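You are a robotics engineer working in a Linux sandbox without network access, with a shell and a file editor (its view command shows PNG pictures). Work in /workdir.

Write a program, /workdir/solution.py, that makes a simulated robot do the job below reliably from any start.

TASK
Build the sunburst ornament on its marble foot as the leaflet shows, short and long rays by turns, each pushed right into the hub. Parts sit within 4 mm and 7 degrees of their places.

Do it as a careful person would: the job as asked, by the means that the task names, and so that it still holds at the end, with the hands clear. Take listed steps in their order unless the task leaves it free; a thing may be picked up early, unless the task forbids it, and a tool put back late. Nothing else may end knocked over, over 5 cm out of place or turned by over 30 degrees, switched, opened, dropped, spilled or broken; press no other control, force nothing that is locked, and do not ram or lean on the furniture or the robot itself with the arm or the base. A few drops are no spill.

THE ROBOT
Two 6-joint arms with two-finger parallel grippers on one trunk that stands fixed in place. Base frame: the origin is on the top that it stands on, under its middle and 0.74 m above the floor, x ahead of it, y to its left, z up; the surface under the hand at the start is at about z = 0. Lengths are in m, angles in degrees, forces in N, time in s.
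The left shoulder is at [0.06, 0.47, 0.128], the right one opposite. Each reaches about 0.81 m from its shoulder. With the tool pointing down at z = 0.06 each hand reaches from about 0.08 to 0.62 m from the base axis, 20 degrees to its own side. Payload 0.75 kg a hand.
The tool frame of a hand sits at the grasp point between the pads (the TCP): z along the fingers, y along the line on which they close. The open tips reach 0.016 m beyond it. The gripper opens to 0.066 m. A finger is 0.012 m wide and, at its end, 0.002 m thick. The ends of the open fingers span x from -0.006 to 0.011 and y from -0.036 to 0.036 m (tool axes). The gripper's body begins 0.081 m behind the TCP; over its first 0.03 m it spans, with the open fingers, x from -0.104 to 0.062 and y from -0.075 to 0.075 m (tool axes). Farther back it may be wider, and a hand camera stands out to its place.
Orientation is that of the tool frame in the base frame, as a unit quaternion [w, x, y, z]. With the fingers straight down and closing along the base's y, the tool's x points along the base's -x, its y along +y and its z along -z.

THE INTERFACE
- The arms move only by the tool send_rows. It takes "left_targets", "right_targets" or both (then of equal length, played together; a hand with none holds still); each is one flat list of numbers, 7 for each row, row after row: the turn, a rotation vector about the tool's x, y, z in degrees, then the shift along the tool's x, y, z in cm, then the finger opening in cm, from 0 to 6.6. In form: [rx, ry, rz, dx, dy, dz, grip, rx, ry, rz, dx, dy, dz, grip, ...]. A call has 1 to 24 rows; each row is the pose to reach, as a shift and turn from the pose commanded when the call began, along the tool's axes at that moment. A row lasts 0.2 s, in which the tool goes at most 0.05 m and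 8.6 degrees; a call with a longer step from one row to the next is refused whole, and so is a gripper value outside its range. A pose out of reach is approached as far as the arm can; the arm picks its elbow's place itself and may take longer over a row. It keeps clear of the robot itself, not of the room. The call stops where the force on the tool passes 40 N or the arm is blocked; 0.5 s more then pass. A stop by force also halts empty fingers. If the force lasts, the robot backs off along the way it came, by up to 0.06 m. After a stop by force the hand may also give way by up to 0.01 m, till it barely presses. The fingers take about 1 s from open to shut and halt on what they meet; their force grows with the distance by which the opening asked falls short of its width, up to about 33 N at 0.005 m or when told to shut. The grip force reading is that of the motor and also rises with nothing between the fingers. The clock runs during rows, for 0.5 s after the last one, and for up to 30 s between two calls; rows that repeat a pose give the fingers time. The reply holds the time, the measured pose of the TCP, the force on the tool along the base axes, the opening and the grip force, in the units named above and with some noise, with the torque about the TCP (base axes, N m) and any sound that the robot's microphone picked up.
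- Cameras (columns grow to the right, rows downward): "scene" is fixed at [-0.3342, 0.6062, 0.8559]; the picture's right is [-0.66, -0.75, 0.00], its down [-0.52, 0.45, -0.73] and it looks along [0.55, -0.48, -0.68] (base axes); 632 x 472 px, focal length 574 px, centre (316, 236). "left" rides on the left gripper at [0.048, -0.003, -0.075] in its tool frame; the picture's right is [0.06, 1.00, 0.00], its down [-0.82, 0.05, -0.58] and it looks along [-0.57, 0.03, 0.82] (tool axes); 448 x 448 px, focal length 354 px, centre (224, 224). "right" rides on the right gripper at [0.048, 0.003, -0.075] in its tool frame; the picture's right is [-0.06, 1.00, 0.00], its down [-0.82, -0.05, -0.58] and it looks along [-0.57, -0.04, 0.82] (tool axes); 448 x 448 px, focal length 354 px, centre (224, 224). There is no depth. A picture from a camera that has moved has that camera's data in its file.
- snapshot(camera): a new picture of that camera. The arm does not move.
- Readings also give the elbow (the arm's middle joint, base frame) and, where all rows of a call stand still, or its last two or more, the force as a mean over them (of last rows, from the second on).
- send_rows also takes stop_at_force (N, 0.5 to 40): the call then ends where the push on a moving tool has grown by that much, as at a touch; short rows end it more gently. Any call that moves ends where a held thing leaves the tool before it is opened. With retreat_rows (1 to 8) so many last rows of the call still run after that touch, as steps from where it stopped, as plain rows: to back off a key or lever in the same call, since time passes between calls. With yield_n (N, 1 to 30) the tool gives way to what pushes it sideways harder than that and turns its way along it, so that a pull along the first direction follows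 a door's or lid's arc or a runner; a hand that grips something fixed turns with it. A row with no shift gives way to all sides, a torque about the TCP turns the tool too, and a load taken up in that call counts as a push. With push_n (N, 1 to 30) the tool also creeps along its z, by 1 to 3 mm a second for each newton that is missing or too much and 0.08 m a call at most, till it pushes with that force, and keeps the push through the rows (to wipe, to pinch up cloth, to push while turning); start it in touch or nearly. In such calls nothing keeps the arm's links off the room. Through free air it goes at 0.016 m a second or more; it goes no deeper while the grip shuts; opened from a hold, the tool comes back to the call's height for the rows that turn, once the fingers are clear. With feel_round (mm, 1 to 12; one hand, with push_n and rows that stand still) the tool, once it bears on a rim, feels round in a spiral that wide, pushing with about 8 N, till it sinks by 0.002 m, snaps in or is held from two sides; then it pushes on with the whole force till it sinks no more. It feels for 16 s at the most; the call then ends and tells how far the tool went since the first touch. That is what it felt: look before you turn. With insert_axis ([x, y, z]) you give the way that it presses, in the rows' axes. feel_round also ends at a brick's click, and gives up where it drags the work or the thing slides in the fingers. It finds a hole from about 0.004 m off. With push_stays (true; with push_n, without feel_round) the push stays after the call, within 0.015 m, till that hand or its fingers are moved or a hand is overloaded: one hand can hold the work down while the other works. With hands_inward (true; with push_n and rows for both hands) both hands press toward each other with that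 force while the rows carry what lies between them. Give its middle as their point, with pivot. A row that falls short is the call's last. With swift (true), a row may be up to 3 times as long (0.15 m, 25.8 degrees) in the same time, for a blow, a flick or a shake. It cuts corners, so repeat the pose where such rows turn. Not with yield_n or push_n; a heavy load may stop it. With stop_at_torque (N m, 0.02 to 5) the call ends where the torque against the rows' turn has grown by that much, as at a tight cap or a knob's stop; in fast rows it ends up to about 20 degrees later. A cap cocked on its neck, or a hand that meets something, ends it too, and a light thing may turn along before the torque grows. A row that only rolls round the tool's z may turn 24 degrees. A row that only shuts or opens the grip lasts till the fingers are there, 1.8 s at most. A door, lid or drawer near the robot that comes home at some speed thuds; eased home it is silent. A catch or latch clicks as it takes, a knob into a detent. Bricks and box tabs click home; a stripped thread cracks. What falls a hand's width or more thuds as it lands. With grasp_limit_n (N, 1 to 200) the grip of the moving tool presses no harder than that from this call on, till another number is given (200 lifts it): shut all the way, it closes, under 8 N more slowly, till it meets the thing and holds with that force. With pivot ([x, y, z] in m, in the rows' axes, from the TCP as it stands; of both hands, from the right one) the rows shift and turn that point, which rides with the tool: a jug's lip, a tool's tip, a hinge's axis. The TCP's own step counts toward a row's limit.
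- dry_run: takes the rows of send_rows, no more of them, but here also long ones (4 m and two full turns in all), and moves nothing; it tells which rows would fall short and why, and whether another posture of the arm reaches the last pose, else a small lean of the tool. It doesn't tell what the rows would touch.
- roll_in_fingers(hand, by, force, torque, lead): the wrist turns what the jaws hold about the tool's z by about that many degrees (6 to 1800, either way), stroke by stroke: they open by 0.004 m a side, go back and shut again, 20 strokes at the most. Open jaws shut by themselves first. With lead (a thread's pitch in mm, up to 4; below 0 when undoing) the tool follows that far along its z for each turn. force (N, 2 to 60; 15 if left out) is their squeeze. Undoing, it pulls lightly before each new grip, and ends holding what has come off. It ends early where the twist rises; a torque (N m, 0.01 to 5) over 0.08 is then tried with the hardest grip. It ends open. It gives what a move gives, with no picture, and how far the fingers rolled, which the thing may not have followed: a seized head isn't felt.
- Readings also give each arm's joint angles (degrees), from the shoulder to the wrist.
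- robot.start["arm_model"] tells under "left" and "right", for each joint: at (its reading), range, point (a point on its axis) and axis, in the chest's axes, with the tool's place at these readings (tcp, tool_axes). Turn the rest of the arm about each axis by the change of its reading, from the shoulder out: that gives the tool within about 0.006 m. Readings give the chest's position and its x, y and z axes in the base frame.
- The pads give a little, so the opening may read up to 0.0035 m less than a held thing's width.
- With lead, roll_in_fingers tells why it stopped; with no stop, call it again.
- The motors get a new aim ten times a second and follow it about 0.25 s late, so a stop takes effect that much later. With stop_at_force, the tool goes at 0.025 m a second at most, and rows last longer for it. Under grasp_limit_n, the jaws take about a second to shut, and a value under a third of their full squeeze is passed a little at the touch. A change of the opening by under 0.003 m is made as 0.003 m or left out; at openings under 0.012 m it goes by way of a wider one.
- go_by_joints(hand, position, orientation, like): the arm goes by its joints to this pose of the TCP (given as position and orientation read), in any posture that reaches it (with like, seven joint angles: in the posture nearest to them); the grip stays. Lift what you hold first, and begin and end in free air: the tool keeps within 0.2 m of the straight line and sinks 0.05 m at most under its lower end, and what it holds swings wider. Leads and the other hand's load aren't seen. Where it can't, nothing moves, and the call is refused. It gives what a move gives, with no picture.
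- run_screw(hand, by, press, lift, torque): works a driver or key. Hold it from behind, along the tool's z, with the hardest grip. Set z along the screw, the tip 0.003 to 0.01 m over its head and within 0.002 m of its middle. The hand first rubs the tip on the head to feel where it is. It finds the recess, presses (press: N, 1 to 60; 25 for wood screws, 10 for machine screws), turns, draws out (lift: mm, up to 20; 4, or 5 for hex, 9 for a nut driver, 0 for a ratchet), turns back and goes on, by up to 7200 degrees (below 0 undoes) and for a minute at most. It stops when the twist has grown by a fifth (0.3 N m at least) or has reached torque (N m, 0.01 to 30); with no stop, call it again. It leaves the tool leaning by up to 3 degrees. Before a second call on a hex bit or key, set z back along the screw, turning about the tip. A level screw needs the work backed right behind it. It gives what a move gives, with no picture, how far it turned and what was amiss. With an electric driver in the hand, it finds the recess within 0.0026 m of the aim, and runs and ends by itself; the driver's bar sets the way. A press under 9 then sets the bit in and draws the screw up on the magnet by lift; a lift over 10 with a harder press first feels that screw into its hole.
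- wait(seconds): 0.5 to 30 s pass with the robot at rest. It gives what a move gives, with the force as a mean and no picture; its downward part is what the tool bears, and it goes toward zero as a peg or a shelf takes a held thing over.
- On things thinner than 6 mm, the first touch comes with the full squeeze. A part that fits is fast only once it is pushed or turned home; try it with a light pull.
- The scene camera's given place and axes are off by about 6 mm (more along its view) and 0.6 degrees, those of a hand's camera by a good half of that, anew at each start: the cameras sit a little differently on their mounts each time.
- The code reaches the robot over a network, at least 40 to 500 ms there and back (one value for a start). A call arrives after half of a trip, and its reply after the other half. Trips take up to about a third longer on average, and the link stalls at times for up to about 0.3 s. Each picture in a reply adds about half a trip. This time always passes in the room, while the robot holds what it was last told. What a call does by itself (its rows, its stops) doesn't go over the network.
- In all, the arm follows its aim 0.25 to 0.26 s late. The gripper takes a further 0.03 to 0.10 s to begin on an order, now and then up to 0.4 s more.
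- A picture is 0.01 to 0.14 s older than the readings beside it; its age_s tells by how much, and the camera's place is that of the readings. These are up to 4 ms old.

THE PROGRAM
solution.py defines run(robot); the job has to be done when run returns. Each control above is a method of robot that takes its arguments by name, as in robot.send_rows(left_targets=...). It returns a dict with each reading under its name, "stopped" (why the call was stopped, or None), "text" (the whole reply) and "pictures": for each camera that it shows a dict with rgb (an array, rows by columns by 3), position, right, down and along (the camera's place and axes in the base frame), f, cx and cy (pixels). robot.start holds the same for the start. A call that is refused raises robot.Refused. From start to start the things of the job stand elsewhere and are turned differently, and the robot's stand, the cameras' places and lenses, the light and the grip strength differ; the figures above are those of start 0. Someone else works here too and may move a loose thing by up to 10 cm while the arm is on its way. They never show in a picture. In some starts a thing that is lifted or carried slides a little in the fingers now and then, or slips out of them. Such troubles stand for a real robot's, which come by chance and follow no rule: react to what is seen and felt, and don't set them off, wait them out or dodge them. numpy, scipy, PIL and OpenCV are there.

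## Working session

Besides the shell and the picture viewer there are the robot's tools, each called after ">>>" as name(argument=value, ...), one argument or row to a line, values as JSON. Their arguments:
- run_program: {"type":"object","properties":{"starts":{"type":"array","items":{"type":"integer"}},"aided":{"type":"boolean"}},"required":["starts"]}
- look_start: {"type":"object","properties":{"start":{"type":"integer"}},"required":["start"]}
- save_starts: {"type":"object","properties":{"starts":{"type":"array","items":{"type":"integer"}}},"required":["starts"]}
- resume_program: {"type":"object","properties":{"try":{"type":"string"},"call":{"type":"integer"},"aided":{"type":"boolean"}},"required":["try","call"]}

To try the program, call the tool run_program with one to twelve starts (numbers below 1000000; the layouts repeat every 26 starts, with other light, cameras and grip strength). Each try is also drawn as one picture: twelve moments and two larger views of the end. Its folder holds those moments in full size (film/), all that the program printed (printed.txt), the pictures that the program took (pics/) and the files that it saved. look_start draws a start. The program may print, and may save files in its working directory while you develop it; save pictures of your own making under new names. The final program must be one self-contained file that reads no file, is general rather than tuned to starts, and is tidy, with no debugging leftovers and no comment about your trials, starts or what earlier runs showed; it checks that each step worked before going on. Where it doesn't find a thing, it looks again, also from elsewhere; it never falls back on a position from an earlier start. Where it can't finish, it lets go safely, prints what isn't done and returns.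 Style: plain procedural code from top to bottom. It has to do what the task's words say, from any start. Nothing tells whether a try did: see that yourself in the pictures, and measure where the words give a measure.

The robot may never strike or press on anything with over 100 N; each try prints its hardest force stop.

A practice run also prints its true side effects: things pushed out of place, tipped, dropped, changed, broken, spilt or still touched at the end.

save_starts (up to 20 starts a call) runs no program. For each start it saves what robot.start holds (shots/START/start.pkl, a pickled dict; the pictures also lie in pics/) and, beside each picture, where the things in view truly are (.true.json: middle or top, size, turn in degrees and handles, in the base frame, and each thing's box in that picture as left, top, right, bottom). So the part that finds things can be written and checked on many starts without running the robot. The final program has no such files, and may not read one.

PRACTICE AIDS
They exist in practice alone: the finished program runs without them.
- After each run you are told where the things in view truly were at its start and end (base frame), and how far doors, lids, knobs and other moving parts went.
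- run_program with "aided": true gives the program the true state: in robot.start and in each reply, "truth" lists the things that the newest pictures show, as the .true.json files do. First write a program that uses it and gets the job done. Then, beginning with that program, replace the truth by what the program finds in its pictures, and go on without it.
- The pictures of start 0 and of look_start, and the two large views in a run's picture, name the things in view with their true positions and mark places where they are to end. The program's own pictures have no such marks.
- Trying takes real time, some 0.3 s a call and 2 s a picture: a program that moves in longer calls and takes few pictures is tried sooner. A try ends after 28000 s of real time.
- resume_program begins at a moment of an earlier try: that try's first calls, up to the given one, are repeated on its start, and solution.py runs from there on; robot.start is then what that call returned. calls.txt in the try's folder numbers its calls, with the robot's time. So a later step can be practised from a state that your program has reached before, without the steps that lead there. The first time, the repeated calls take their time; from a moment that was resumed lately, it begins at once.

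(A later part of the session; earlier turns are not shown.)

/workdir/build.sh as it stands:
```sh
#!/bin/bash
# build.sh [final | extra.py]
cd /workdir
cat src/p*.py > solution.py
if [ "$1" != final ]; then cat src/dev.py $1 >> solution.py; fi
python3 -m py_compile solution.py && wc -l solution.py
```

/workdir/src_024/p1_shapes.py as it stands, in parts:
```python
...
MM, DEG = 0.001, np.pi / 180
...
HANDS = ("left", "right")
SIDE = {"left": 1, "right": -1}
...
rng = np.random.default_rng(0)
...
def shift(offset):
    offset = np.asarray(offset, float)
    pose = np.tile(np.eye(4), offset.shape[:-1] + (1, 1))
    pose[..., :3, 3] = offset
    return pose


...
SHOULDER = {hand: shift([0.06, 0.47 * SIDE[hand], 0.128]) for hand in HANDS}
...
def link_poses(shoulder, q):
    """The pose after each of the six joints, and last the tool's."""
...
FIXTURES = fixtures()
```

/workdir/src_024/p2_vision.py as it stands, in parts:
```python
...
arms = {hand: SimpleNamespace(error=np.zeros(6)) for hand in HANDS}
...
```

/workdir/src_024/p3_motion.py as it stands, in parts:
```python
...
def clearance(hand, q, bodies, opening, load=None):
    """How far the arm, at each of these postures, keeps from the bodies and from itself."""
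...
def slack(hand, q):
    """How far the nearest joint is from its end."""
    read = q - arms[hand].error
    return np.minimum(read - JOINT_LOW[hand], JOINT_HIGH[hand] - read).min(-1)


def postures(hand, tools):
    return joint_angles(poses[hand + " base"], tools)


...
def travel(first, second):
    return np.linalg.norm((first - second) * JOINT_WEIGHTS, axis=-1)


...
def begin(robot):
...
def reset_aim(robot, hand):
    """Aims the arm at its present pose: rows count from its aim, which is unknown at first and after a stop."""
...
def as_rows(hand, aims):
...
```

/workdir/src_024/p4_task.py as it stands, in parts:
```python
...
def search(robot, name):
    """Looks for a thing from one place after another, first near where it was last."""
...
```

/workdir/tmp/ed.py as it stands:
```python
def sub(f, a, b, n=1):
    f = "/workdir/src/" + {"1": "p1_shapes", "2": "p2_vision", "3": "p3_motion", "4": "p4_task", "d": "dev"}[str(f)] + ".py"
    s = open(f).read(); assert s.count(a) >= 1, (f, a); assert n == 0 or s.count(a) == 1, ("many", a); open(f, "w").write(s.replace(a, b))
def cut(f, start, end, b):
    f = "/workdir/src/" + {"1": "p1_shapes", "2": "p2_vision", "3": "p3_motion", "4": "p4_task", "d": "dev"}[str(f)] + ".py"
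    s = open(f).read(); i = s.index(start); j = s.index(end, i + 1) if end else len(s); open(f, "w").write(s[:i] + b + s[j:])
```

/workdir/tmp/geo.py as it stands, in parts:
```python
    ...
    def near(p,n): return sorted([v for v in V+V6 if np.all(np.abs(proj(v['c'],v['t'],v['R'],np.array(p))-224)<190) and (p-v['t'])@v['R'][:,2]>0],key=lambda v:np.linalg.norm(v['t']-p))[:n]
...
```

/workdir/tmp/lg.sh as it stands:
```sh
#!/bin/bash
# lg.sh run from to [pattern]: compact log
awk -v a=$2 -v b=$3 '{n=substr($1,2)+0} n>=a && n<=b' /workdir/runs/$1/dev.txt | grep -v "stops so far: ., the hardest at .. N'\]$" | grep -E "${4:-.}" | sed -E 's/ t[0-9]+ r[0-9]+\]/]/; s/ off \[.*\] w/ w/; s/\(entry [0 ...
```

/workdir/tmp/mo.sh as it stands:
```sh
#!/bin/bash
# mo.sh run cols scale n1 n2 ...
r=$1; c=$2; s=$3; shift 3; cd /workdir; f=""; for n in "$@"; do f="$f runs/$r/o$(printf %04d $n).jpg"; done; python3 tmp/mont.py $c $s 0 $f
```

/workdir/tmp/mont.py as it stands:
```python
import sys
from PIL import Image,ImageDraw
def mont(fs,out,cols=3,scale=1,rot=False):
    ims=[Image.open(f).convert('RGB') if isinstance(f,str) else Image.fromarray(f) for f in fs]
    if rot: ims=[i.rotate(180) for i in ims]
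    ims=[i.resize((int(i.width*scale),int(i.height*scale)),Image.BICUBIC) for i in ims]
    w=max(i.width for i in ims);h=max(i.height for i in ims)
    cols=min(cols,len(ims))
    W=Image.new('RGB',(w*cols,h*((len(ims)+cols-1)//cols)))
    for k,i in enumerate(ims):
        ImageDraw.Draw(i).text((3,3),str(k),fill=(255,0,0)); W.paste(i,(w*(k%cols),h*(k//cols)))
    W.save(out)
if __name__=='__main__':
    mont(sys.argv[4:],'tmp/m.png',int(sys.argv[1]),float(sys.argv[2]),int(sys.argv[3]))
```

```bash
cd /workdir; W=170 tmp/lg.sh 024_start4 129 200 "TROUBLE|DRAG|dragged|PUTDOWN|ROOM|PASS|INSPECT|AGAIN|SEARCH|CONFIRM|REPLY|PICK|FITTED|dry|grip|hand" | head -20; for s in 14 8 19 20 7; do echo == $s; W=150 tmp/lg.sh 024_start$s 60 9999 "TROUBLE|DRAG|dragged|PUTDOWN|ROOM|PASS|AGAIN|SEARCH|CONFIRM|REPLY|PICK|dry" | grep -v -E "PICK .*bead"| head -26; done
```

```text
[129] dragged [26.15 7.94 -0.04] turn 21.969386861959656 hub [ 0.11 0.1 62.21] rot [-0.19 0.23 -6.51]
[129] CHECKPOINT dragged
[129] ROOM ['hub'] (array([29.96, 1.63, 0. ]), np.float64(5.090264096700738)) 18s
[129] DRAG hub holder left [29.96 1.63 0. ] skew 16 cost 1.4
[135] grip left 0 -> 17.6 mm 24.2 N
[137] grip left 48 -> 47.7 mm 0.1 N
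[138] CONFIRM hub holder
[141] grip left 66 -> 65.7 mm 0.0 N
[142] dragged [29.77 0.14 -0.01] turn 1.8756947475056862 hub [ 0.39 -0.27 62.24] rot [ 0.68 0.16 -1.33]
[142] CHECKPOINT dragged
[142] PICK hub left
[143] grip left 34 -> 33.7 mm 0.0 N
[149] grip left 0 -> 17.6 mm 23.8 N
[151] in hand pad [-0.02 0.05 9.48] lean 45 roll -1 w 17.6
[153] REPLY stopped in row 9 (left hand): the held thing left the tool; the commanded pose is now the measured one ['stopped in row 9 (left hand): the held thing left the
[154] TROUBLE Failed('the left arm stopped: stopped in row 9 (left hand): the held thing left the tool; the commanded pose is now the measured one') lost set()
[155] grip left 30 -> 30.1 mm 0.1 N
[156] SEARCH hub
[160] grip left 66 -> 66.1 mm 0.1 N
== 14
[89] ROOM ['small bead'] (array([ 54.02, -26.11, -0. ]), np.float64(4.6099031964159)) 115s
[89] DRAG hub holder left [ 54.02 -26.11 -0. ] skew 0 cost 1.6
[99] CONFIRM hub holder
[103] dragged [ 51.33 -25.5 -0. ] turn -0.42466204725735013 hub [-0.39 -1.06 62.06] rot [ 1.34 -0.25 -1.55]
[103] CHECKPOINT dragged
[105] dry: left hand would fall short: row 15, 16, 17 (row 15: the arm would meet the robot's body; short by 0.011 m and 0.0 degrees; no clear posture
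[106] dry: left hand would fall short: row 14, 15, 16 (row 14: the arm would meet the robot's body; short by 0.009 m and 0.0 degrees; no clear posture
[109] dry: left hand would fall short: row 23, 24 (row 23: the arm would meet the robot's body; short by 0.035 m and 0.0 degrees; no clear posture rea
[146] DRAG hub holder left [-46.63 23.18 0. ] skew 0 cost 1.6
[156] CONFIRM hub holder
[160] dragged [-45.22 25.41 0. ] turn 0.11776864952915177 hub [-0.21 -2.3 62.12] rot [ 4.03 0.63 -1.32]
[160] CHECKPOINT dragged
[160] PICK hub left
[169] PASS hub left
[205] PICK short ray 3 right
[247] PICK short ray 0 right
[278] PICK short ray 2 right
[311] ROOM ['short ray 1'] (array([173.04, 49.57, -0. ]), np.float64(4.96326145883549)) 53s
[311] DRAG ray holder right [173.04 49.57 -0. ] skew 0 cost 2.4
[324] CONFIRM ray holder
[334] TROUBLE Failed('the ray holder is not where it was') lost {'ray holder'}
[334] SEARCH ray holder
[340] PICK short ray 1 left
[374] PICK long ray 2 right
[406] PICK long ray 0 left
[445] DRAG ray holder right [-160.15 -59.78 0. ] skew 0 cost 1.7
== 8
[110] PICK hub right
[123] REPLY stopped in row 3 (right hand): the force on the tool passed its limit at 40 N (the readings are from after the stop); the commanded pose i
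[124] TROUBLE Failed('the right arm stopped: stopped in row 3 (right hand): the force on the tool passed its limit at 40 N (the readings are from afte
[126] REPLY stopped in row 6 (right hand): the force on the tool passed its limit at 40 N (the readings are from after the stop); the commanded pose i
[127] TROUBLE Failed('the right arm stopped: stopped in row 6 (right hand): the force on the tool passed its limit at 40 N (the readings are from afte
[155] PICK short ray 0 right
[187] ROOM ['short ray 1', 'short ray 2', 'short ray 3'] (array([144.8 , -39.15, -0. ]), np.float64(8.023662330320537)) 125s
[187] DRAG ray holder right [144.8 -39.15 -0. ] skew 0 cost 1.7
[199] CONFIRM ray holder
[204] dragged [132.76 -33.74 0.01] turn -0.09762684300723048 long ray 1 [-0.06 25.9 9.07] rot [2.05 0.09 0.03]
[204] CHECKPOINT dragged
[204] PICK short ray 1 left
[215] TROUBLE Failed("the left arm doesn't reach that far") lost set()
[215] PICK short ray 1 left
[246] PICK short ray 3 right
[280] PICK short ray 2 right
[289] PASS short ray 2 right
[305] PASS short ray 2 left
[320] TROUBLE Failed('the right arm finds no way there') lost set()
[320] PASS short ray 2 right
[364] PICK long ray 0 right
[395] PICK long ray 2 right
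[430] DRAG ray holder right [-128.35 32.31 0. ] skew 0 cost 1.7
[445] CONFIRM ray holder
[455] TROUBLE Failed('the ray holder is not where it was') lost {'ray holder'}
[455] SEARCH ray holder
== 19
[97] PICK hub right
[135] PICK short ray 3 right
[167] ROOM ['short ray 0', 'short ray 1', 'short ray 2'] (array([179.34, -15.4 , -0. ]), np.float64(8.446066732659116)) 196s
[167] DRAG ray holder right [179.34 -15.4 -0. ] skew 0 cost 1.7
[179] CONFIRM ray holder
[183] dragged [169.63 -12.21 -0. ] turn -5.753958266893197 long ray 1 [ 0.47 25.96 8.25] rot [ 2.04 -2.24 -0.13]
[183] CHECKPOINT dragged
[183] PICK short ray 0 left
[220] PICK short ray 2 right
[263] AGAIN short ray 2
[281] ROOM ['short ray 1'] (array([88.7 , 15.24, -0. ]), np.float64(2.104899053913028)) 76s
[281] DRAG ray holder right [88.7 15.24 -0. ] skew 0 cost 2.0
[292] CONFIRM ray holder
[296] dragged [82.01 17.95 0.03] turn -1.8937224781563484 long ray 1 [ 0.8 25.2 8.96] rot [-2.93 -4.09 -0.22]
[296] CHECKPOINT dragged
[296] PICK short ray 1 left
[334] PICK long ray 2 right
[369] PICK long ray 0 left
[407] PICK long ray 1 right
== 20
[93] PICK hub left
[127] PICK short ray 3 right
[157] ROOM ['short ray 0', 'short ray 1', 'short ray 2'] (array([114.83, -34.83, 0. ]), np.float64(2.6516095408083125)) 273s
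[157] DRAG ray holder right [114.83 -34.83 0. ] skew 0 cost 1.7
[169] CONFIRM ray holder
[173] dragged [109.9 -36.36 0.2 ] turn 10.702828688249905 long ray 1 [-0.11 26.13 8.96] rot [3.28 1. 0.05]
[173] CHECKPOINT dragged
[173] PICK short ray 0 left
[226] PICK short ray 2 right
[263] PICK short ray 1 left
[274] TROUBLE Failed('the left arm finds no way there') lost set()
[297] PICK long ray 2 right
[328] PICK long ray 0 left
[366] DRAG ray holder right [-106.29 37.16 0. ] skew 0 cost 1.6
[379] CONFIRM ray holder
[384] dragged [-102.01 28.16 0. ] turn 15.949240765876967 long ray 1 [ 0.39 26.41 8.92] rot [3.69 0.68 0. ]
[384] CHECKPOINT dragged
[384] PICK long ray 1 right
== 7
[113] PICK hub right
[143] PICK short ray 3 right
[179] PICK short ray 2 right
[211] PICK short ray 1 right
[258] PICK short ray 0 right
[270] PASS short ray 0 right
[288] PASS short ray 0 left
[329] PICK long ray 2 right
[359] PICK long ray 0 right
[363] CONFIRM long ray 0
[371] CONFIRM long ray 0
[379] CONFIRM long ray 0
[387] CONFIRM long ray 0
[391] TROUBLE Failed("the long ray can't be approached") lost set()
[391] PICK long ray 0 right
[395] CONFIRM long ray 0
[403] CONFIRM long ray 0
[413] CONFIRM long ray 0
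[421] CONFIRM long ray 0
[425] TROUBLE Failed("the long ray can't be approached") lost set()
[425] PICK long ray 0 right
[429] CONFIRM long ray 0
[437] CONFIRM long ray 0
[445] CONFIRM long ray 0
[453] CONFIRM long ray 0
[457] TROUBLE Failed("the long ray can't be approached") lost set()
```

```bash
cd /workdir; ls; ls tmp | tr '\n' ' '; ls runs | sed 's/_start.*//' | uniq -c | tr '\n' ' '; grep -l "meet the robot" runs/*/printed.txt | head; python3 - <<'E'
import pickle
s=pickle.load(open('shots/0/start.pkl','rb'))
for j in s['arm_model']['right']['joints'] if 'joints' in s['arm_model']['right'] else []: print(j)
print(s['arm_model']['right'].keys())
E
```

```text
__pycache__
build.sh
pics
runs
shots
solution.py
src
src_019
src_022
src_024
start0
tmp
V12.pkl X0.pkl a.txt a1.py a2.py b.txt beadpics.py cal1.py cal2.py cal3.py cal4.py col.py e1.py e2.py e3.py e4.py e5.py e6.py e7.py ed.py ev.py feas.py final.py geo.py ims.pkl kin.py lay.png lg.sh lib0.py lib1.py load.py m.png mkset.py ml.png mo.sh mont.py ms.png ov.py ov0.png ov1.png ov2.png plot.py prof sc.py sc2.py set.pkl slides.py sol_all.py src_v1 t.py t10.py t11.py t12.py t13.py t14.py t2.py t20.py t21.py t22.py t23.py t24.py t25.py t26.py t27.py t3.py t30.py t31.py t32.py t33.py t34.py t35.py t36.py t4.py t5.py t6.py t7.py t8.py t9.py top.py truth.py vis0.py x1.py x2.py x_push.py x_rel.py       1 002       1 004       1 005       2 006       1 007       1 008       1 009       1 010       1 011       1 012       1 013       1 014       2 015       1 016       1 017       2 018      12 019       1 020       1 021       4 022       1 023      12 024 runs/006_start0/printed.txt
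runs/011_start0/printed.txt
runs/015_start1/printed.txt
dict_keys(['at', 'range', 'point', 'axis', 'slides', 'tcp', 'tool_axes'])
```

```bash
cd /workdir; python3 - <<'E'
import pickle
s=pickle.load(open('shots/0/start.pkl','rb'))
m=s['arm_model']['right']
for k in m: print(k, m[k])
E
cat tmp/e3.py | head -60; echo ------; head -c 2500 runs/006_start0/printed.txt; echo; echo -----; head -c 2500 runs/011_start0/printed.txt
```

```text
at [36.86, -8.25, 0.0, 84.32, -0.03, 104.61, 36.65]
range [[-175.0, 175.0], [-104.0, 70.0], [0.0, 0.0], [2.0, 178.0], [-175.0, 175.0], [-105.0, 126.0], [-175.0, 175.0]]
point [[0.06, -0.47, -0.048], [0.06, -0.47, 0.0], [0.06, -0.47, 0.0], [0.0727, -0.4605, 0.3055], [0.228, -0.344, 0.3536], [0.3057, -0.2858, 0.3777], [0.3047, -0.2866, 0.2729]]
axis [[0.0, 0.0, 1.0], [-0.5999, 0.8001, 0.0], [0.0, 0.0, 0.0], [-0.5999, 0.8001, 0.0], [0.7766, 0.5823, 0.2407], [-0.5998, 0.8001, -0.0005], [-0.0092, -0.0075, -0.9999]]
slides [False, False, False, False, False, False, False]
tcp [0.3039, -0.2873, 0.178]
tool_axes [[-1.0, -0.0028, 0.0085], [-0.0029, 1.0, -0.0075], [-0.0084, -0.0075, -0.9999]]
from ed import *
# ---- shapes
sub(1,'''        rows = [rim[np.abs(rim[:, 2]) < half - MM]]
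''','''        rows = [rim[np.abs(rim[:, 2]) < half - MM]]
        for side in (-1, 1):
            flat = ring(np.sqrt(radius ** 2 - half ** 2), side * half, step, 0.7)
            rows.append(flat[(flat[:, :3] @ eye > radius ** 2) != (side * eye[2] > half)])
''')
sub(1,'np.array([-76.2, -48, 40, -170, 14, -170])','np.array([-76.2, -48, 40, -170, 10, -170])')
sub(1,'np.array([-60, -48, 40, -170, 14, -170])','np.array([-60, -48, 40, -170, 10, -170])')
sub(1,'''def bead_profile(radius, half):''','''def width_of(kind):
    return 2 * (BEADS[kind][0] if kind in BEADS else HUB_HALF if kind == "hub" else HEAD_PROFILE[1, 0])


def mouth_of(kind):
    """The point of a part that meets the post or the socket first."""
    return -Z * (BEADS[kind][1] if kind in BEADS else HUB_FLAT if kind == "hub" else 0)


def seat_of(kind, socket=0):
    """Where a part belongs: the thing that bears it, its pose there, and how far it slides in."""
    large, small = (2 * BEADS[bead][1] for bead in BEADS)
    if kind in RAY_LENGTH:
        bearer, depth = "hub", SOCKET_DEPTH
        pose = turn(1, socket * SOCKET_PITCH) @ shift((HUB_RADIUS - SOCKET_DEPTH) * Z)
    else:
        bottom = FOOT_TOP + {"large bead": 0, "small bead": large, "hub": large + small}[kind]
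        bearer, depth, pose = "foot", POST_TOP - bottom, shift(bottom * Z - mouth_of(kind))
    return SimpleNamespace(kind=kind, socket=socket, bearer=bearer, pose=pose, depth=depth)


def slot_of(kind, pose):
    """Where a part stands on its holder, in the same form."""
    bearer, depth = ("hub holder", 16 * MM) if kind == "hub" else ("ray holder", 20 * MM)
    return SimpleNamespace(kind=kind, bearer=bearer, pose=pose, depth=depth)


# The leaflet's steps, in order. Sockets count from the hub's top.
SEATS = [seat_of("large bead"), seat_of("small bead"), seat_of("hub"),
         *(seat_of("short ray", socket) for socket in (1, -1, 3, -3)),
         *(seat_of("long ray", socket) for socket in (2, -2, 0))]
SLOTS = {"hub": slot_of("hub", shift(62.5 * MM * Z)),
         **{f"{kind} {k}": slot_of(kind, shift(np.array([x, y, 8.8]) * MM))
            for kind, xs, y in (("short ray", (-66, -22, 22, 66), -26), ("long ray", (-44, 0, 44), 26))
            for k, x in enumerate(xs)}}


def bead_profile(radius, half):''')
sub(1,'HUB_ON_HOLDER = shift([0, 0, 62.5 * MM])\n','')
cut(1,'RAY_SLOTS = {','LEAFLET_FACE =','')
sub(1,'''       for kind, length in RAY_LENGTH.items()},
}


# ---------------------------------------------------------------- the robot's shape''','''       for kind, length in RAY_LENGTH.items()},
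    **{kind: np.vstack([balls_along(*corners(*box)[[a, b]] * [1, 1, 0] + 0.016 * Z, 0.008)
                        for a, b in ((0, 2), (2, 6), (6, 4), (4, 0))]) for kind, box in BLOCKS.items()},
}


------
TROUBLE None ["left hand out of reach, approached as far as the arm can: row 16 (row 16: the arm would meet the robot's body; short by 0.009 m and 8.0 degrees)"]
TROUBLE None ["left hand out of reach, approached as far as the arm can: row 1 (row 1: the arm would meet the robot's body; short by 0.004 m and 5.0 degrees)"]
TROUBLE None ["left hand out of reach, approached as far as the arm can: row 3 (row 3: the arm would meet the robot's body; short by 0.02 m and 8.0 degrees)"]
TROUBLE None ["left hand out of reach, approached as far as the arm can: row 3 (row 3: the arm would meet the robot's body; short by 0.004 m and 4.0 degrees)"]
TROUBLE None ["left hand out of reach, approached as far as the arm can: row 10 (row 10: the arm would meet the robot's body; short by 0.004 m and 4.0 degrees)"]
TROUBLE None ["left hand out of reach, approached as far as the arm can: row 2 (row 2: the arm would meet the robot's body; short by 0.002 m and 4.0 degrees)"]
TROUBLE None ["left hand out of reach, approached as far as the arm can: row 1 (row 1: the arm would meet the robot's body; short by 0.005 m and 7.0 degrees)"]
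TROUBLE None ["left hand out of reach, approached as far as the arm can: row 4 (row 4: the arm would meet the robot's body; short by 0.009 m and 5.0 degrees)"]
TROUBLE None ["left hand out of reach, approached as far as the arm can: row 7 (row 7: the arm would meet the robot's body; short by 0.004 m and 4.0 degrees)"]
TROUBLE None ['left hand out of reach, approached as far as the arm can: row 6 (row 6: joint 5 at its end (1 is at the shoulder); short by 0.003 m and 1.0 degrees)']
TROUBLE None ["right hand out of reach, approached as far as the arm can: row 10 (row 10: the arm would meet the robot's body; short by 0.004 m and 1.0 degrees)"]
TROUBLE None ["right hand out of reach, approached as far as the arm can: row 5 (row 5: the arm would meet the robot's body; short by 0.018 m and 6.0 degrees)"]
TROUBLE None ["right hand out of reach, approached as far as the arm can: row 2 (row 2: the arm would meet the robot's body; short by 0.022 m and 4.0 degrees)"]
TROUBLE None ["right hand out of reach, approached as far as the arm can: row 12 (row 12: the arm would meet the robot's body; short by 0.003 m and 6.0 degrees)"]
TROUBLE None ["right hand out of reach, approached as far as the arm can: row 6 (row 6: the arm would meet the robot's body; short by 0.014 m and 9.0 degrees)"]
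TROUBLE None ["right hand out of reach, approached as far as the arm can: row 3 (r
-----
out right hand would fall short: row 14..24 (row 14: the arm would meet the robot's body; short by 0.039 m and 8.0 degrees; no clear posture reaches the last pose from here)
in right hand would fall short: row 8..24 (row 8: the arm would meet the robot's body; short by 0.02 m and 4.0 degrees; no clear posture reaches the last pose from here)
80 right hand would fall short: row 1 (row 1: the arm would meet the robot's body; short by 0.024 m and 5.0 degrees; no clear posture reaches the last pose from here; it does with the tool turned by [-9.0, 12.0, 4.0] degrees about the base axes)
refused it found no way there; nothing moved
90 right hand would fall short: row 1 (row 1: the arm would meet the robot's body; short by 0.077 m and 15.0 degrees; no clear posture reaches the last pose from here; it does with the tool turned by [0.0, 28.0, 10.0] degrees about the base axes)
refused it found no way there; nothing moved
100 right hand would fall short: row 1 (row 1: the arm would meet the robot's body; short by 0.128 m and 25.0 degrees; no clear posture reaches the last pose from here)
refused it found no way there; nothing moved
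110 right hand would fall short: row 1 (row 1: the arm would meet the robot's body; short by 0.172 m and 34.0 degrees; no clear posture reaches the last pose from here)
refused it found no way there; nothing moved
125 right hand would fall short: row 1 (row 1: the arm would meet the robot's body; short by 0.232 m and 47.0 degrees; no clear posture reaches the last pose from here)
refused it found no way there; nothing moved
150 right hand would fall short: row 1 (row 1: the arm would meet the robot's body; short by 0.304 m and 67.0 degrees; no clear posture reaches the last pose from here)
refused it found no way there; nothing moved
```

```bash
cd /workdir/tmp; cat truth.py feas.py load.py | head -120; cat e5.py | head -50
```

```text
from load import *
import json
LAY=[s for s in range(26) if s!=5]+[31]
RAYS=[n for n in SLOTS if n!='hub']
def stock(h):
    for p,sl in SLOTS.items():
        if sl.bearer==h: note(p,h,sl.pose,spread(1.5,1.5,.6,.3))
def setup(s):
    poses.clear(); parents.clear(); covariance[:]=0
    st=pickle.load(open(f'/workdir/shots/{s}/start.pkl','rb'))
    class R: start=st
    begin(R)
    for h in HANDS: arms[h].read=arms[h].aim=arms[h].goal=HOME[h].copy()
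    T=json.load(open(f'/workdir/shots/{s}/pics/000_scene.true.json'))['things']
    N={'marble foot':'foot'}
    note('foot',None,shift([0.14,0,0])@turn(2,-90*DEG),0)
    hub=None
    for t in T:
        n=N.get(t['name'],t['name']); c=np.array(t['centre'])
        if n in STANDING: note(n,None,shift([c[0],c[1],BEADS[n][1] if n in BEADS else 0])@turn(2,t['yaw']*DEG),0); stock(n)
        if n=='round hub': hub=shift([c[0],c[1],0])@turn(2,t['yaw']*DEG)
    if 'hub holder' not in poses and hub is not None: note('hub holder',None,hub,0); stock('hub holder')
from truth import *
def seq(s,jit=None,verbose=True):
    setup(s); origins.clear(); out=[]; t0=time.time()
    if jit: jit()
    for seat in SEATS:
        names=[n for n in THINGS if kind_of(n)==seat.kind and parents[n]!=seat.bearer]
        names=[n for n in names if parents[n]!=HANDLES.get(n,"")] or names; tag=''
        if parents[names[0]]==HANDLES.get(names[0],""):
            holder=HANDLES[names[0]]; offset=(origins.get(holder,poses[holder][:3,3])-poses[holder][:3,3])*[1,1,0]
            if np.linalg.norm(offset)>LEFT_ASIDE:
                p=min((plan_drag(names[0],offset-sh*unit(offset)) for sh in (0.005,0.015,0.025)),key=lambda e:e.best-100*np.linalg.norm(e.offset))
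                tag+=f"<back {np.linalg.norm(p.offset)*1000:.0f} {p.hand[0]}{p.best:.1f}>"; poses[holder]=p.end
        grips={h:grips_for(h,names[0],seat) for h in HANDS}; plan=best_plan(names,grips)
        if plan.best>AWKWARD:
            t=time.time(); room=plan_room(names,grips)
            if room is not None and room.after<plan.best-3:
                holder=HANDLES[room.name]; origins.setdefault(holder,poses[holder][:3,3]); poses[holder]=room.end
                tag+=f"<{plan.best:.0f} drag {holder[0]} {(room.offset[:2]*1000).round()} sk{room.skew/DEG:.0f} {room.hand[0]}{room.best:.1f} {time.time()-t:.0f}s>"; plan=best_plan(names,grips)
            else: tag+=f"<no room {time.time()-t:.0f}s>"
        ps=''
        if np.isfinite(plan.best):
            note(plan.name,plan.hand,inverse(plan.grips.tools[plan.costs.argmin()]),0)
            own=carrying_strokes(plan.hand,plan.name,seat)[2].min(); ps='P' if own>AWKWARD else f'/{own:.0f}' if own>4 else ''
        out.append(f"{tag}{plan.hand[0]}{plan.best:.1f}{ps}")
        note(plan.name,seat.bearer,seat.pose,0)
    print(s,*out,f"{time.time()-t0:.0f}s",flush=True)
if __name__=='__main__':
    for s in map(int,sys.argv[1:]): seq(s)
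import sys,glob,types,pickle,time,os
sys.path.insert(0,'/workdir/tmp')
src=''.join(open(f).read() for f in sorted(glob.glob('/workdir/src/p*.py')))
open('/workdir/tmp/sol_all.py','w').write(src)
from sol_all import *
import sol_all as M
from mont import mont
RAYS=[n for n in SLOTS if n!='hub']
np.set_printoptions(precision=3,suppress=True,linewidth=170)
def campose(d):
    T=shift(d['position']); u,_,v=np.linalg.svd(np.stack([d['right'],d['down'],d['along']],1)); T[:3,:3]=u@v; return T
def overlay(pic,rgb,names,scale=2,ok={}):
    im=cv2.resize(np.ascontiguousarray(rgb),None,fx=scale,fy=scale,interpolation=cv2.INTER_CUBIC)
    cam=where(pic.hand+' camera')
    for n in names:
        if n not in poses: continue
        T=inverse(cam)@where(n); rows,_=showing(pic,kind_of(n),T,cam,hiding(pic.hand,[n]))
        col=(0,200,255) if ok.get(n) is None else (0,255,0) if ok[n] else (255,0,0)
        for u,v in pixels(pic,carry(T,rows[:,:3])):
            x,y=int(round((u+0.5)*scale-1)),int(round((v+0.5)*scale-1)); im[y:y+2,x:x+2]=col
    return im
import json
from PIL import Image
def ck(path):
    m,a,g=pickle.load(open(path,'rb'))
    for h in HANDS: vars(arms[h]).update(a[h])
    recall((*m,set())[:5]); vars(M).update(g)
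def loadpic(run,n):
    f=[f for f in glob.glob(f'{run}/pics/{n:03d}_*.json') if 'true' not in f][0]; d=json.load(open(f)); h=f.split('_')[-1][:-5]
    d['rgb']=np.array(Image.open(f[:-5]+'.png').convert('RGB')); return h,d
def replay(run,n):
    raw=pickle.load(open(run+'/raw.pkl','rb')); fs=[f for f in sorted(glob.glob(run+'/pics/*.png'),key=lambda f:int(os.path.basename(f).split('_')[0])) if '/000_' not in f and 'scene' not in f]
    fs=fs[len(fs)-len(raw):]
    k=[r[0] for r in raw].index(n); _,h,m,a=raw[k]
    for g in HANDS: vars(arms[g]).update(a[g])
    recall((*m,set())[:5]); d=json.load(open(fs[k][:-4]+'.json')); d=dict(d); d['rgb']=np.array(Image.open(fs[k]).convert('RGB'))
    d.setdefault('cx',224); d.setdefault('cy',224)
    p=picture_from(h,d); p.rgb=d['rgb']; return p
def run(robot):
    init(robot); rng=np.random.default_rng(1)
    h='right'
    q=ik(h,np.array([0.25,-0.1,0.22]),frame([0,0.4,-1],[0,-1,0])); goq(h,q,hold=3); p0,R0=fk(h,q)
    D=[]
    def go(row,n):
        for i in range(n):
            S.r=robot.send_rows(right_targets=row+[6.6]); p,R=S.cmd[h]; S.cmd[h]=(p+R@np.array(row[3:6])/100,R@Rot.from_rotvec(row[:3],degrees=True).as_matrix())
            qc=ik(h,*S.cmd[h]); qm=qfine(S.r,h); pm,Rm=fk(h,qm)
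            D.append(np.r_[S.r['t'],np.degrees(qc-q),np.degrees(qm-q),R0.T@(S.cmd[h][0]-p0)*1000,R0.T@(pm-p0)*1000])
    go([0,0,0,0,0,0],10); go([0,0,0,0,0.004,0],30); go([0,0,0,0,0.026,0],30); go([0,0,0,0,-0.1,0],9); go([0,0,0,0,0,0],5); go([0.06,0,0,0,0,0],30);go([-0.2,0,0,0,0,0],9)
    pickle.dump(np.array(D),open('d.pkl','wb'))
```

```bash
cd /workdir; cat > tmp/x_scan.py <<'E'
def dev_main(robot):
    import re
    begin(robot); hand="right"; reset_aim(robot,hand); q0=arms[hand].aim.copy()
    q1s=np.array([60,66,70,73,75,76,77,78,79,80,82,85,90,95,100,110,120])
    for q2 in (-100,-80,-60,-45,-30,-15,0,15,30,45,60):
        line=[]
        for q3 in (30,60,90,120,150,172):
            tgt=np.array([50,q2,q3,0,45,0])*DEG
            if link_poses(SHOULDER[hand],tgt)[6][2,3]<0.0: line.append("  -  "); continue
            path=np.vstack([np.linspace(q0,tgt,8)[1:],[[a*DEG,*tgt[1:]] for a in q1s]])
            try: t=robot.r.dry_run(**as_rows(hand,path))["text"]
            except robot.Refused as e: line.append(" ref "); continue
            m=re.search(r"fall short: row ([0-9., ]+) \(row \d+: ([^;]*)",t)
            if not m: line.append(" all "); continue
            bad=set()
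            for p in m.group(1).split(", "):
                a=p.split(".."); bad|=set(range(int(a[0]),int(a[-1])+1))
            ok=[a for k,a in enumerate(q1s) if k+8 not in bad]
            line.append(f"{max(ok) if ok else 0:4d}{'b' if 'body' in m.group(2) else 'j'}")
        print(q2,*line)
E
./build.sh tmp/x_scan.py
```

```text
2228 solution.py
```

>>> run_program(
  starts=[22],
)

```text
start 22: the program ran to its end; ended at 9 s after 51 calls; force stops 0; side effects: none; picture: runs/025_start22/film.png
truly, at the start (base frame, m): large bead middle [-0.004, 0.27, 0.016], turned 171.0 degrees; small bead middle [-0.034, 0.083, 0.011], turned 124.0 degrees; round hub middle [0.184, 0.187, 0.064], turned -64.0 degrees; short ray middle [0.029, -0.163, 0.049], turned -110.0 degrees; long ray middle [0.068, -0.202, 0.066], turned -110.0 degrees; short ray middle [0.014, -0.204, 0.049], turned -110.0 degrees; long ray middle [0.053, -0.241, 0.066], turned -110.0 degrees; short ray middle [-0.001, -0.245, 0.049], turned -110.0 degrees; long ray middle [0.042, -0.285, 0.066], turned -110.0 degrees; short ray middle [-0.016, -0.287, 0.049], turned -110.0 degrees; leaflet middle [0.433, 0.208, 0.133], turned -86.0 degrees; ray holder middle [0.031, -0.233, 0.014], turned -110.0 degrees; hub holder middle [0.184, 0.187, 0.019], turned -64.0 degrees
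truly, at the end (base frame, m): large bead middle [-0.004, 0.27, 0.016], turned 171.0 degrees; small bead middle [-0.034, 0.083, 0.011], turned 124.0 degrees; round hub middle [0.184, 0.187, 0.064], turned -64.0 degrees; short ray middle [0.029, -0.163, 0.049], turned -110.0 degrees; long ray middle [0.068, -0.202, 0.066], turned -110.0 degrees; short ray middle [0.014, -0.204, 0.049], turned -110.0 degrees; long ray middle [0.053, -0.241, 0.066], turned -110.0 degrees; short ray middle [-0.001, -0.245, 0.049], turned -110.0 degrees; long ray middle [0.042, -0.285, 0.066], turned -110.0 degrees; short ray middle [-0.016, -0.287, 0.049], turned -110.0 degrees; leaflet middle [0.433, 0.208, 0.133], turned -86.0 degrees; ray holder middle [0.031, -0.233, 0.014], turned -110.0 degrees; hub holder middle [0.184, 0.187, 0.019], turned -64.0 degrees
-100    0b    0j    0b    0b    0b    0b
-80   77b   77b   79b   78b   95b    0b
-60   77b   78b   78b   77b   77b    0b
-45   77b   79b   77b   77b   77b    0b
-30   79b   77b   77b   77b   77b   -  
-15   76b   77b   77b   77b   77b   -  
0   77b   77b   77b   77b   -     -  
15   77b   77b   77b   -     -     -  
30   76b   76b   77b   -     -      0b
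45   76b   76b   -     -     -      0b
60   77b   -     -     -     -      0b
```

```bash
cd /workdir; grep -c "FITTED" runs/0{19,22,24}_*/dev.txt | awk -F: '{s+=$2} END{print s" fitted"}'; for f in runs/0{17,18,19,22,24}_*/dev.txt; do grep -H -E "TROUBLE.*(left the tool|slipped)" $f | cut -c1-150; done; W=200 tmp/lg.sh 024_start4 149 162 "." | head -14; cat tmp/slides.py | head -30; tmp/mo.sh 024_start4 4 0.4 $(ls runs/024_start4/o01[4-7]*.jpg | sed 's/.*o0*//; s/.jpg//' | tail -n +3 | head -8)
```

```text
209 fitted
runs/019_start7/dev.txt:[307 t477 r753] TROUBLE Failed('the right arm stopped: stopped in row 5 (right hand): the held thing left the tool; the comman
runs/024_start4/dev.txt:[154 t308 r666] TROUBLE Failed('the left arm stopped: stopped in row 9 (left hand): the held thing left the tool; the commande
[149] grip left 0 -> 17.6 mm 23.8 N
[151] pic 151 left hub:0.49/2 hub:0.52/1 hub:0.52/2
[151] in hand pad [-0.02 0.05 9.48] lean 45 roll -1 w 17.6
[151] INSERT hub left
[153] REPLY stopped in row 9 (left hand): the held thing left the tool; the commanded pose is now the measured one ['stopped in row 9 (left hand): the held thing left the tool; the commanded pose is n
[154] TROUBLE Failed('the left arm stopped: stopped in row 9 (left hand): the held thing left the tool; the commanded pose is now the measured one') lost set()
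[155] grip left 30 -> 30.1 mm 0.1 N
[156] CHECKPOINT recovered
[156] SEARCH hub
[160] grip left 66 -> 66.1 mm 0.1 N
[160] go move_to_view left [-59. 1. 96. -24. 112. -52.] cost 2.9 best 2.9 of 136
[161] pic 161 left hub:0.10/3 hub:0.11/1 hub:0.13/3 <discover hub 0.00>
from load import *
for run in sys.argv[1:]:
    raw=pickle.load(open(run+'/raw.pkl','rb')); last={}; out=[]
    for n,h,m,a in raw:
        P,par=m[0],m[1]
        for name in THINGS:
            if par.get(name) in HANDS:
                pad=carry(inverse(P[name]),PAD[None])[0]*1000; ax=P[name][:3,2]
                pos=carry(P[name],(last[name][2] if name in last else pad/1000)[None])[0]*1000
                if name in last and last[name][0]==par[name]:
                    d=pos-PAD*1000; ang=np.degrees(np.arccos(min(1,abs(ax@last[name][1]))))
                    if np.linalg.norm(d)>3 or ang>4: out.append(f"[{n} {name} d{d.round()} {ang:.0f}deg w{a[par[name]]['opening']*1000:.1f}]")
                last[name]=(par[name],ax,pad/1000)
            else: last.pop(name,None)
    print(run.split('/')[-1],*out[:9])grep: runs/017_*/dev.txt: No such file or directory
grep: runs/018_*/dev.txt: No such file or directory
```

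View /workdir/tmp/m.png

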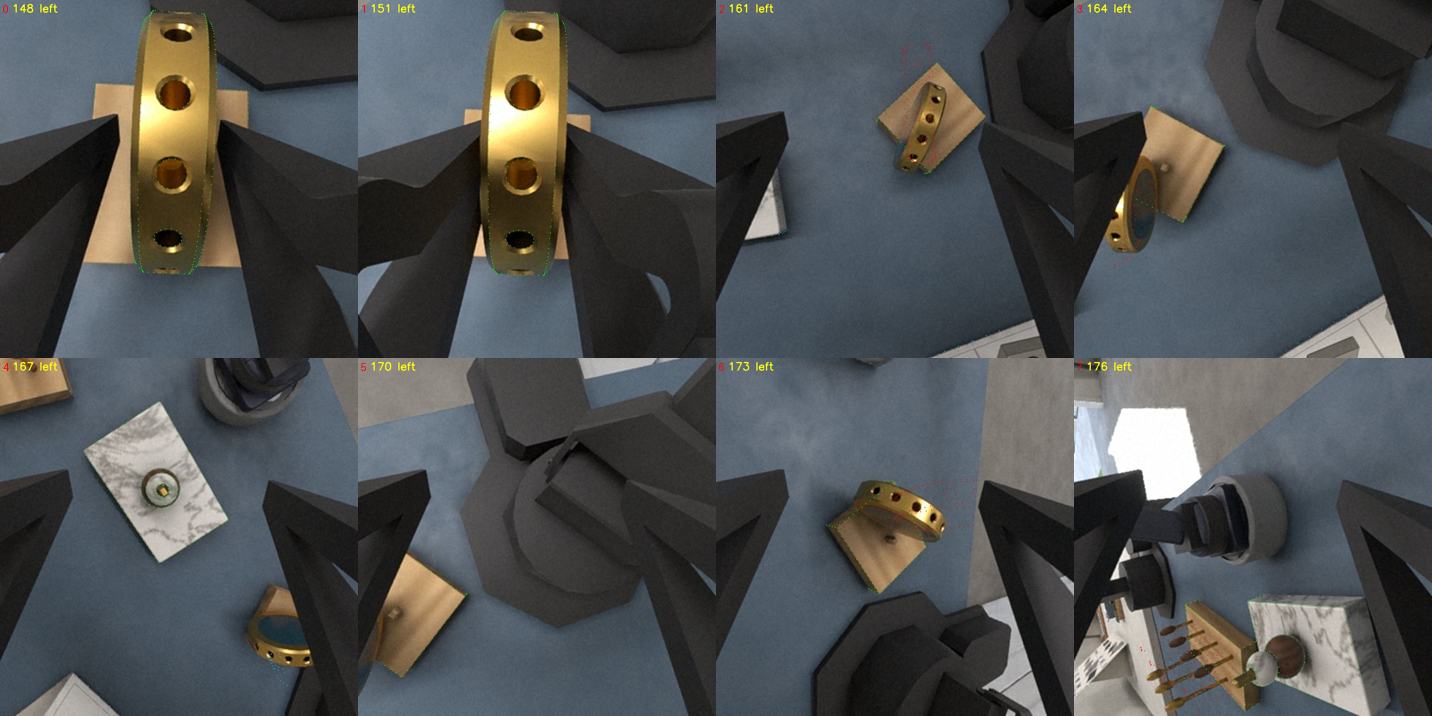

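```bash
cd /workdir; W=200 tmp/lg.sh 024_start8 110 135 "." | grep -v CHECK| head -22; echo; W=230 tmp/lg.sh 024_start7 359 372 "."; echo;  W=200 tmp/lg.sh 024_start19 248 281 "." | grep -v -E "pic|creep" | head -24; tmp/mo.sh 024_start7 3 0.45 363 366 371
```

```text
[110] pic 109 left foot:0.70/4 foot:0.74/1 foot:0.71/3 foot:0.73/1 foot:0.71/3 lr0:0.60/3 lr1:0.47/4
[110] pic 110 right foot:0.81/0 foot:0.80/2 foot:0.84/0 foot:0.81/2 foot:0.83/0 
[110] seen [-0.3 -0.27 0.49] tilt 0.8 +-0.27
[110] FITTED small bead 0 [-0.3 -0.27 0.49] True hub [-0.06 0.15 62.3 ] rot [ 0.21 0.01 -0.25]
[110] PICK hub right
[111] grip right 34 -> 34.1 mm 0.0 N
[114] go close_on right [ 70. 51. 65. 102. 34. -115.] cost 6.1 best 6.1 of 50
[115] pic 115 right hub:0.57/3 hub:0.61/1 hub:0.59/1
[118] creep 3 calls; miss [0.25 0.51 0.32] rot [ 0.03 0.15 -0.18]
[119] pic 119 right hub:0.52/4 hub:0.57/2 hub:0.56/2
[120] grip right 0 -> 17.7 mm 26.6 N
[122] pic 122 right hub:0.56/0 hub:0.59/0 hub:0.56/0
[123] REPLY stopped in row 3 (right hand): the force on the tool passed its limit at 40 N (the readings are from after the stop); the commanded pose is now the measured one ['stopped in row 3 (right h
[124] TROUBLE Failed('the right arm stopped: stopped in row 3 (right hand): the force on the tool passed its limit at 40 N (the readings are from after the stop); the commanded pose is now the measure
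[124] INSERT hub right
[126] REPLY stopped in row 6 (right hand): the force on the tool passed its limit at 40 N (the readings are from after the stop); the commanded pose is now the measured one ['stopped in row 6 (right h
[127] TROUBLE Failed('the right arm stopped: stopped in row 6 (right hand): the force on the tool passed its limit at 40 N (the readings are from after the stop); the commanded pose is now the measure
[127] INSERT hub right
[129] mouth [-0.31 -0.95 34.19] tilt 0.9 +-0.41 F [5.2, 12.2, -6.7] w 17.7
[129] go insert right [ 74. -1. 132. 150. 29. -158.] cost 3.5 best 3.5 of 1
[132] grip left 66 -> 66.0 mm 0.0 N
[132] go move_to_view left [-55. 25. 79. -42. 88. 104.] cost 3.5 best 3.5 of 58

[359] pic 358 right sr0:0.81/2 sr1:0.74/6 sr2:0.63/2 sr3:0.78/2 lr2:0.57/6 lr2:0.57/4 lr2:0.56/8 lr2:0.50/4 lr2:0.57/10
[359] pic 359 left foot:0.82/2 hub:0.73/7 hub:0.73/2 hub:0.74/2 sr1:0.80/1 sr3:0.84/2 lr2:0.80/4 lr2:0.81/3 lr2:0.81/1 lr2:0.81/5 lr2:0.82/1
[359] seen [-0.24 -0.81 0.4 ] tilt 4.0 +-0.23
[359] FITTED long ray 2 2 [-0.24 -0.81 0.4 ] True hub [ 1.39 0.45 125.68] rot [-0.13 2.71 0.27]
[359] CHECKPOINT fitted long ray 2
[359] PICK long ray 0 right
[360] grip right 29 -> 28.4 mm 0.1 N
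[362] go close_on right [ 6. -4. 139. 56. 84. -139.] cost 3.8 best 3.8 of 52
[363] pic 363 right foot:0.75/3 hub:0.70/5 sr0:0.71/2 sr1:0.76/2 sr2:0.68/1 sr3:0.89/3 lr1:0.46/1 lr2:0.90/2
[363] CONFIRM long ray 0
[366] grip right 66 -> 66.0 mm 0.2 N
[366] go move_to_view right [ 17. 3. 102. 27. 97. -162.] cost 1.4 best 1.4 of 95
[367] pic 367 right foot:0.74/1 sr1:0.75/2 lr0:0.76/6 lr0:0.82/0 lr1:0.88/1 lr2:0.83/2
[368] grip right 29 -> 29.0 mm 0.0 N
[370] go close_on right [ 6. -5. 139. 56. 84. -140.] cost 3.7 best 3.7 of 51
[371] pic 371 right foot:0.69/2 hub:0.77/1 sr0:0.75/1 sr1:0.77/0 sr2:0.64/2 sr3:0.88/2 lr1:0.49/0 lr2:0.91/2
[371] CONFIRM long ray 0

[248] mouth [ 0.58 0.52 25.62] tilt 0.3 +-0.31 F [-4.2, -8.4, -1.5] w 9.8
[250] seen [ 0.4 0.5 25.61] tilt 0.2 +-0.25
[251] mouth [-1.17 -0.1 14.74] tilt 0.3 +-0.25 F [-2.6, -7.0, 0.7] w 9.8
[252] seen [-1.17 -0.1 14.71] tilt 0.2 +-0.22
[253] mouth [0.58 0.91 4.96] tilt 0.2 +-0.22 F [-3.7, -9.5, 0.0] w 9.8
[254] mouth [-0.13 1.46 -1.4 ] tilt 0.1 +-0.22 F [-3.6, -15.0, 2.4] w 9.2
[255] seen [ 0.6 0.61 -0.57] tilt 0.5 +-0.62
[256] mouth [-0.29 0.68 -1.25] tilt 2.5 +-0.62 F [5.5, 9.5, -1.3] w 9.0
[257] seen [-3.36 3.27 -1.09] tilt 1.3 +-1.58
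[258] mouth [-3.51 2.81 -0.46] tilt 2.8 +-1.58 F [6.2, 9.5, -1.7] w 9.0
[259] seen [-4.1 3.12 -0.58] tilt 2.3 +-2.16
[259] SQUARE 1.9 -> 1.0
[260] grip right 39 -> 39.2 mm 0.1 N
[263] seen [-4.93 3.16 4.06] tilt 5.4 +-1.13
[263] FITTED short ray 2 3 [-4.93 3.16 4.06] False hub [ 0.35 -0.36 125.27] rot [0.2 0.83 0.52]
[263] CHECKPOINT fitted short ray 2
[263] AGAIN short ray 2
[264] grip right 29 -> 29.1 mm 0.0 N
[266] go close_on right [ 60. -18. 133. 57. 38. 131.] cost 1.6 best 1.6 of 397
[267] seen [-4.18 2.36 3.28] tilt 5.4 +-0.91
[269] seen [-4.26 2.36 2.55] tilt 6.1 +-0.89
[270] grip right 0 -> 11.5 mm 21.3 N
[273] go move_to_view left [ -55. 41. 64. -66. 91. -170.] cost 4.7 best 4.7 of 45
[275] seen [-0.96 0.49 0.43] tilt 4.8 +-0.38Traceback (most recent call last):
  File "/workdir/tmp/mont.py", line 14, in <module>
    mont(sys.argv[4:],'tmp/m.png',int(sys.argv[1]),float(sys.argv[2]),int(sys.argv[3]))
    ~~~~^^^^^^^^^^^^^^^^^^^^^^^^^^^^^^^^^^^^^^^^^^^^^^^^^^^^^^^^^^^^^^^^^^^^^^^^^^^^^^^
  File "/workdir/tmp/mont.py", line 4, in mont
    ims=[Image.open(f).convert('RGB') if isinstance(f,str) else Image.fromarray(f) for f in fs]
         ~~~~~~~~~~^^^
    fp = builtins.open(filename, "rb")
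FileNotFoundError: [Errno 2] No such file or directory: 'runs/024_start7/o0366.jpg'
```

View /workdir/tmp/m.png

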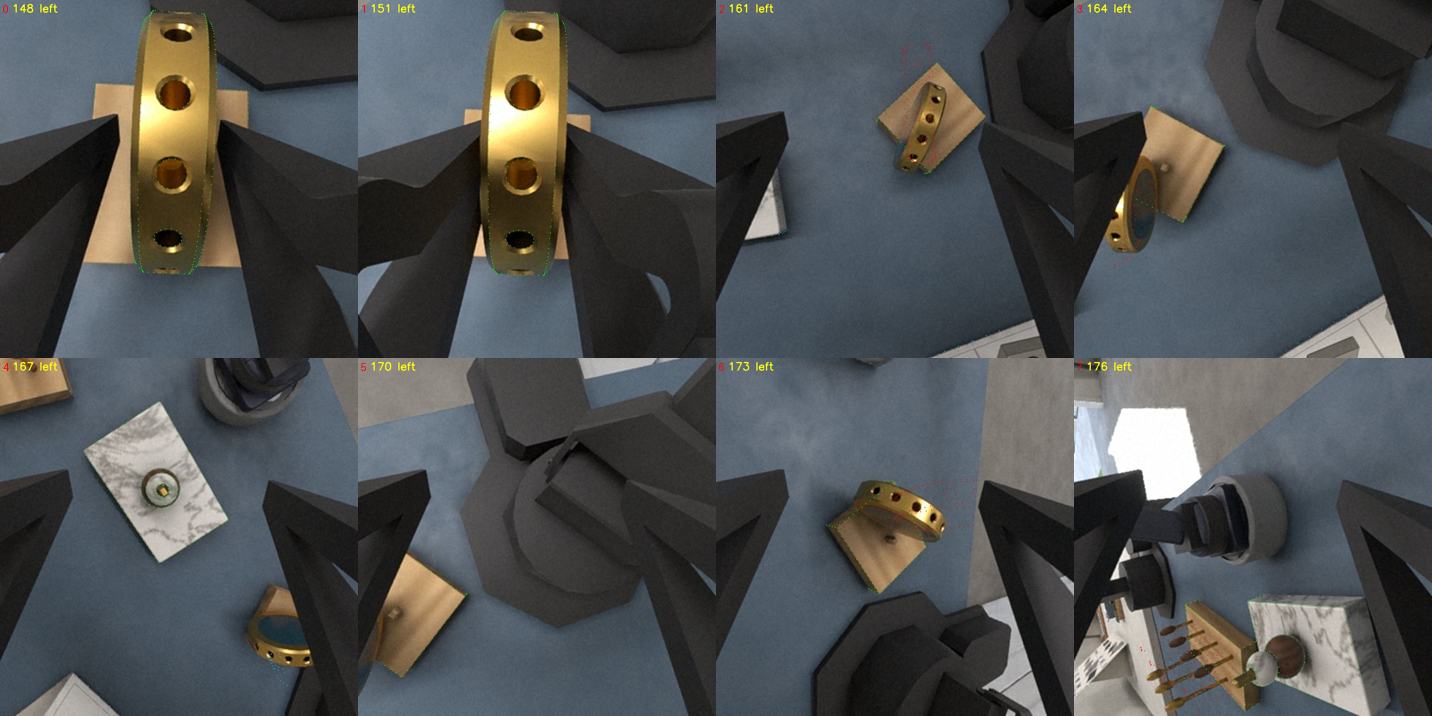

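```bash
cd /workdir; cat > tmp/x_scan.py <<'E'
def dev_main(robot):
    import re
    begin(robot); out=[]
    for hand in HANDS:
        reset_aim(robot,hand); q0=arms[hand].aim.copy(); arms[hand].grip=0.044
        n=400000
        T=shift(rng.uniform([-0.07,0.0,0.01],[0.16,0.3,0.2],(n,3))*[1,SIDE[hand],1]); T[:,:3,:3]=Rotation.from_quat(rng.normal(size=(n,4))).as_matrix()
        T=T[(T[:,2,2]<-0.1)&(T[:,2,0]>-0.3)]; q=postures(hand,T); q=q[slack(hand,q)>1*DEG][:30000]
        g=clearance(hand,q,FIXTURES[1:],0.044); q=q[(g>-0.003)&(g<0.03)]; q=q[clearance(hand,q,FIXTURES[:1],0.044)>0]
        print(len(q))
        for c in range(45):
            k=rng.integers(len(q)); near=q[np.argsort(travel(q,q[k]))[:17]]
            path=np.vstack([np.linspace(q0,near[0],9)[1:-1],near])
            try: t=robot.r.dry_run(**as_rows(hand,path))["text"]
            except robot.Refused as e: continue
            m=re.search(r"fall short: row ([0-9., ]+) \(row \d+: ([^;]*)",t); bad=set()
            for p in m.group(1).split(", ") if m else []:
                a=p.split(".."); bad|=set(range(int(a[0]),int(a[-1])+1))
            out+=[(hand,a,k+8 in bad,m and m.group(2)) for k,a in enumerate(near)]
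    pickle.dump(out,open("scan.pkl","wb")); print(len(out),sum(o[2] for o in out),{o[3] for o in out})
E
./build.sh tmp/x_scan.py
```

```text
2228 solution.py
```

>>> run_program(
  starts=[22],
)

```text
start 22: the program ran to its end; ended at 33 s after 92 calls; force stops 0; side effects: none; picture: runs/026_start22/film.png
truly, at the start (base frame, m): large bead middle [-0.004, 0.27, 0.016], turned 171.0 degrees; small bead middle [-0.034, 0.083, 0.011], turned 124.0 degrees; round hub middle [0.184, 0.187, 0.064], turned -64.0 degrees; short ray middle [0.029, -0.163, 0.049], turned -110.0 degrees; long ray middle [0.068, -0.202, 0.066], turned -110.0 degrees; short ray middle [0.014, -0.204, 0.049], turned -110.0 degrees; long ray middle [0.053, -0.241, 0.066], turned -110.0 degrees; short ray middle [-0.001, -0.245, 0.049], turned -110.0 degrees; long ray middle [0.042, -0.285, 0.066], turned -110.0 degrees; short ray middle [-0.016, -0.287, 0.049], turned -110.0 degrees; leaflet middle [0.433, 0.208, 0.133], turned -86.0 degrees; ray holder middle [0.031, -0.233, 0.014], turned -110.0 degrees; hub holder middle [0.184, 0.187, 0.019], turned -64.0 degrees
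truly, at the end (base frame, m): large bead middle [-0.004, 0.27, 0.016], turned 171.0 degrees; small bead middle [-0.034, 0.083, 0.011], turned 124.0 degrees; round hub middle [0.184, 0.187, 0.064], turned -64.0 degrees; short ray middle [0.029, -0.163, 0.049], turned -110.0 degrees; long ray middle [0.068, -0.202, 0.066], turned -110.0 degrees; short ray middle [0.014, -0.204, 0.049], turned -110.0 degrees; long ray middle [0.053, -0.241, 0.066], turned -110.0 degrees; short ray middle [-0.001, -0.245, 0.049], turned -110.0 degrees; long ray middle [0.042, -0.285, 0.066], turned -110.0 degrees; short ray middle [-0.016, -0.287, 0.049], turned -110.0 degrees; leaflet middle [0.433, 0.208, 0.133], turned -86.0 degrees; ray holder middle [0.031, -0.233, 0.014], turned -110.0 degrees; hub holder middle [0.184, 0.187, 0.019], turned -64.0 degrees
3716
3808
1530 122 {None, "the arm would meet the robot's body"}
```

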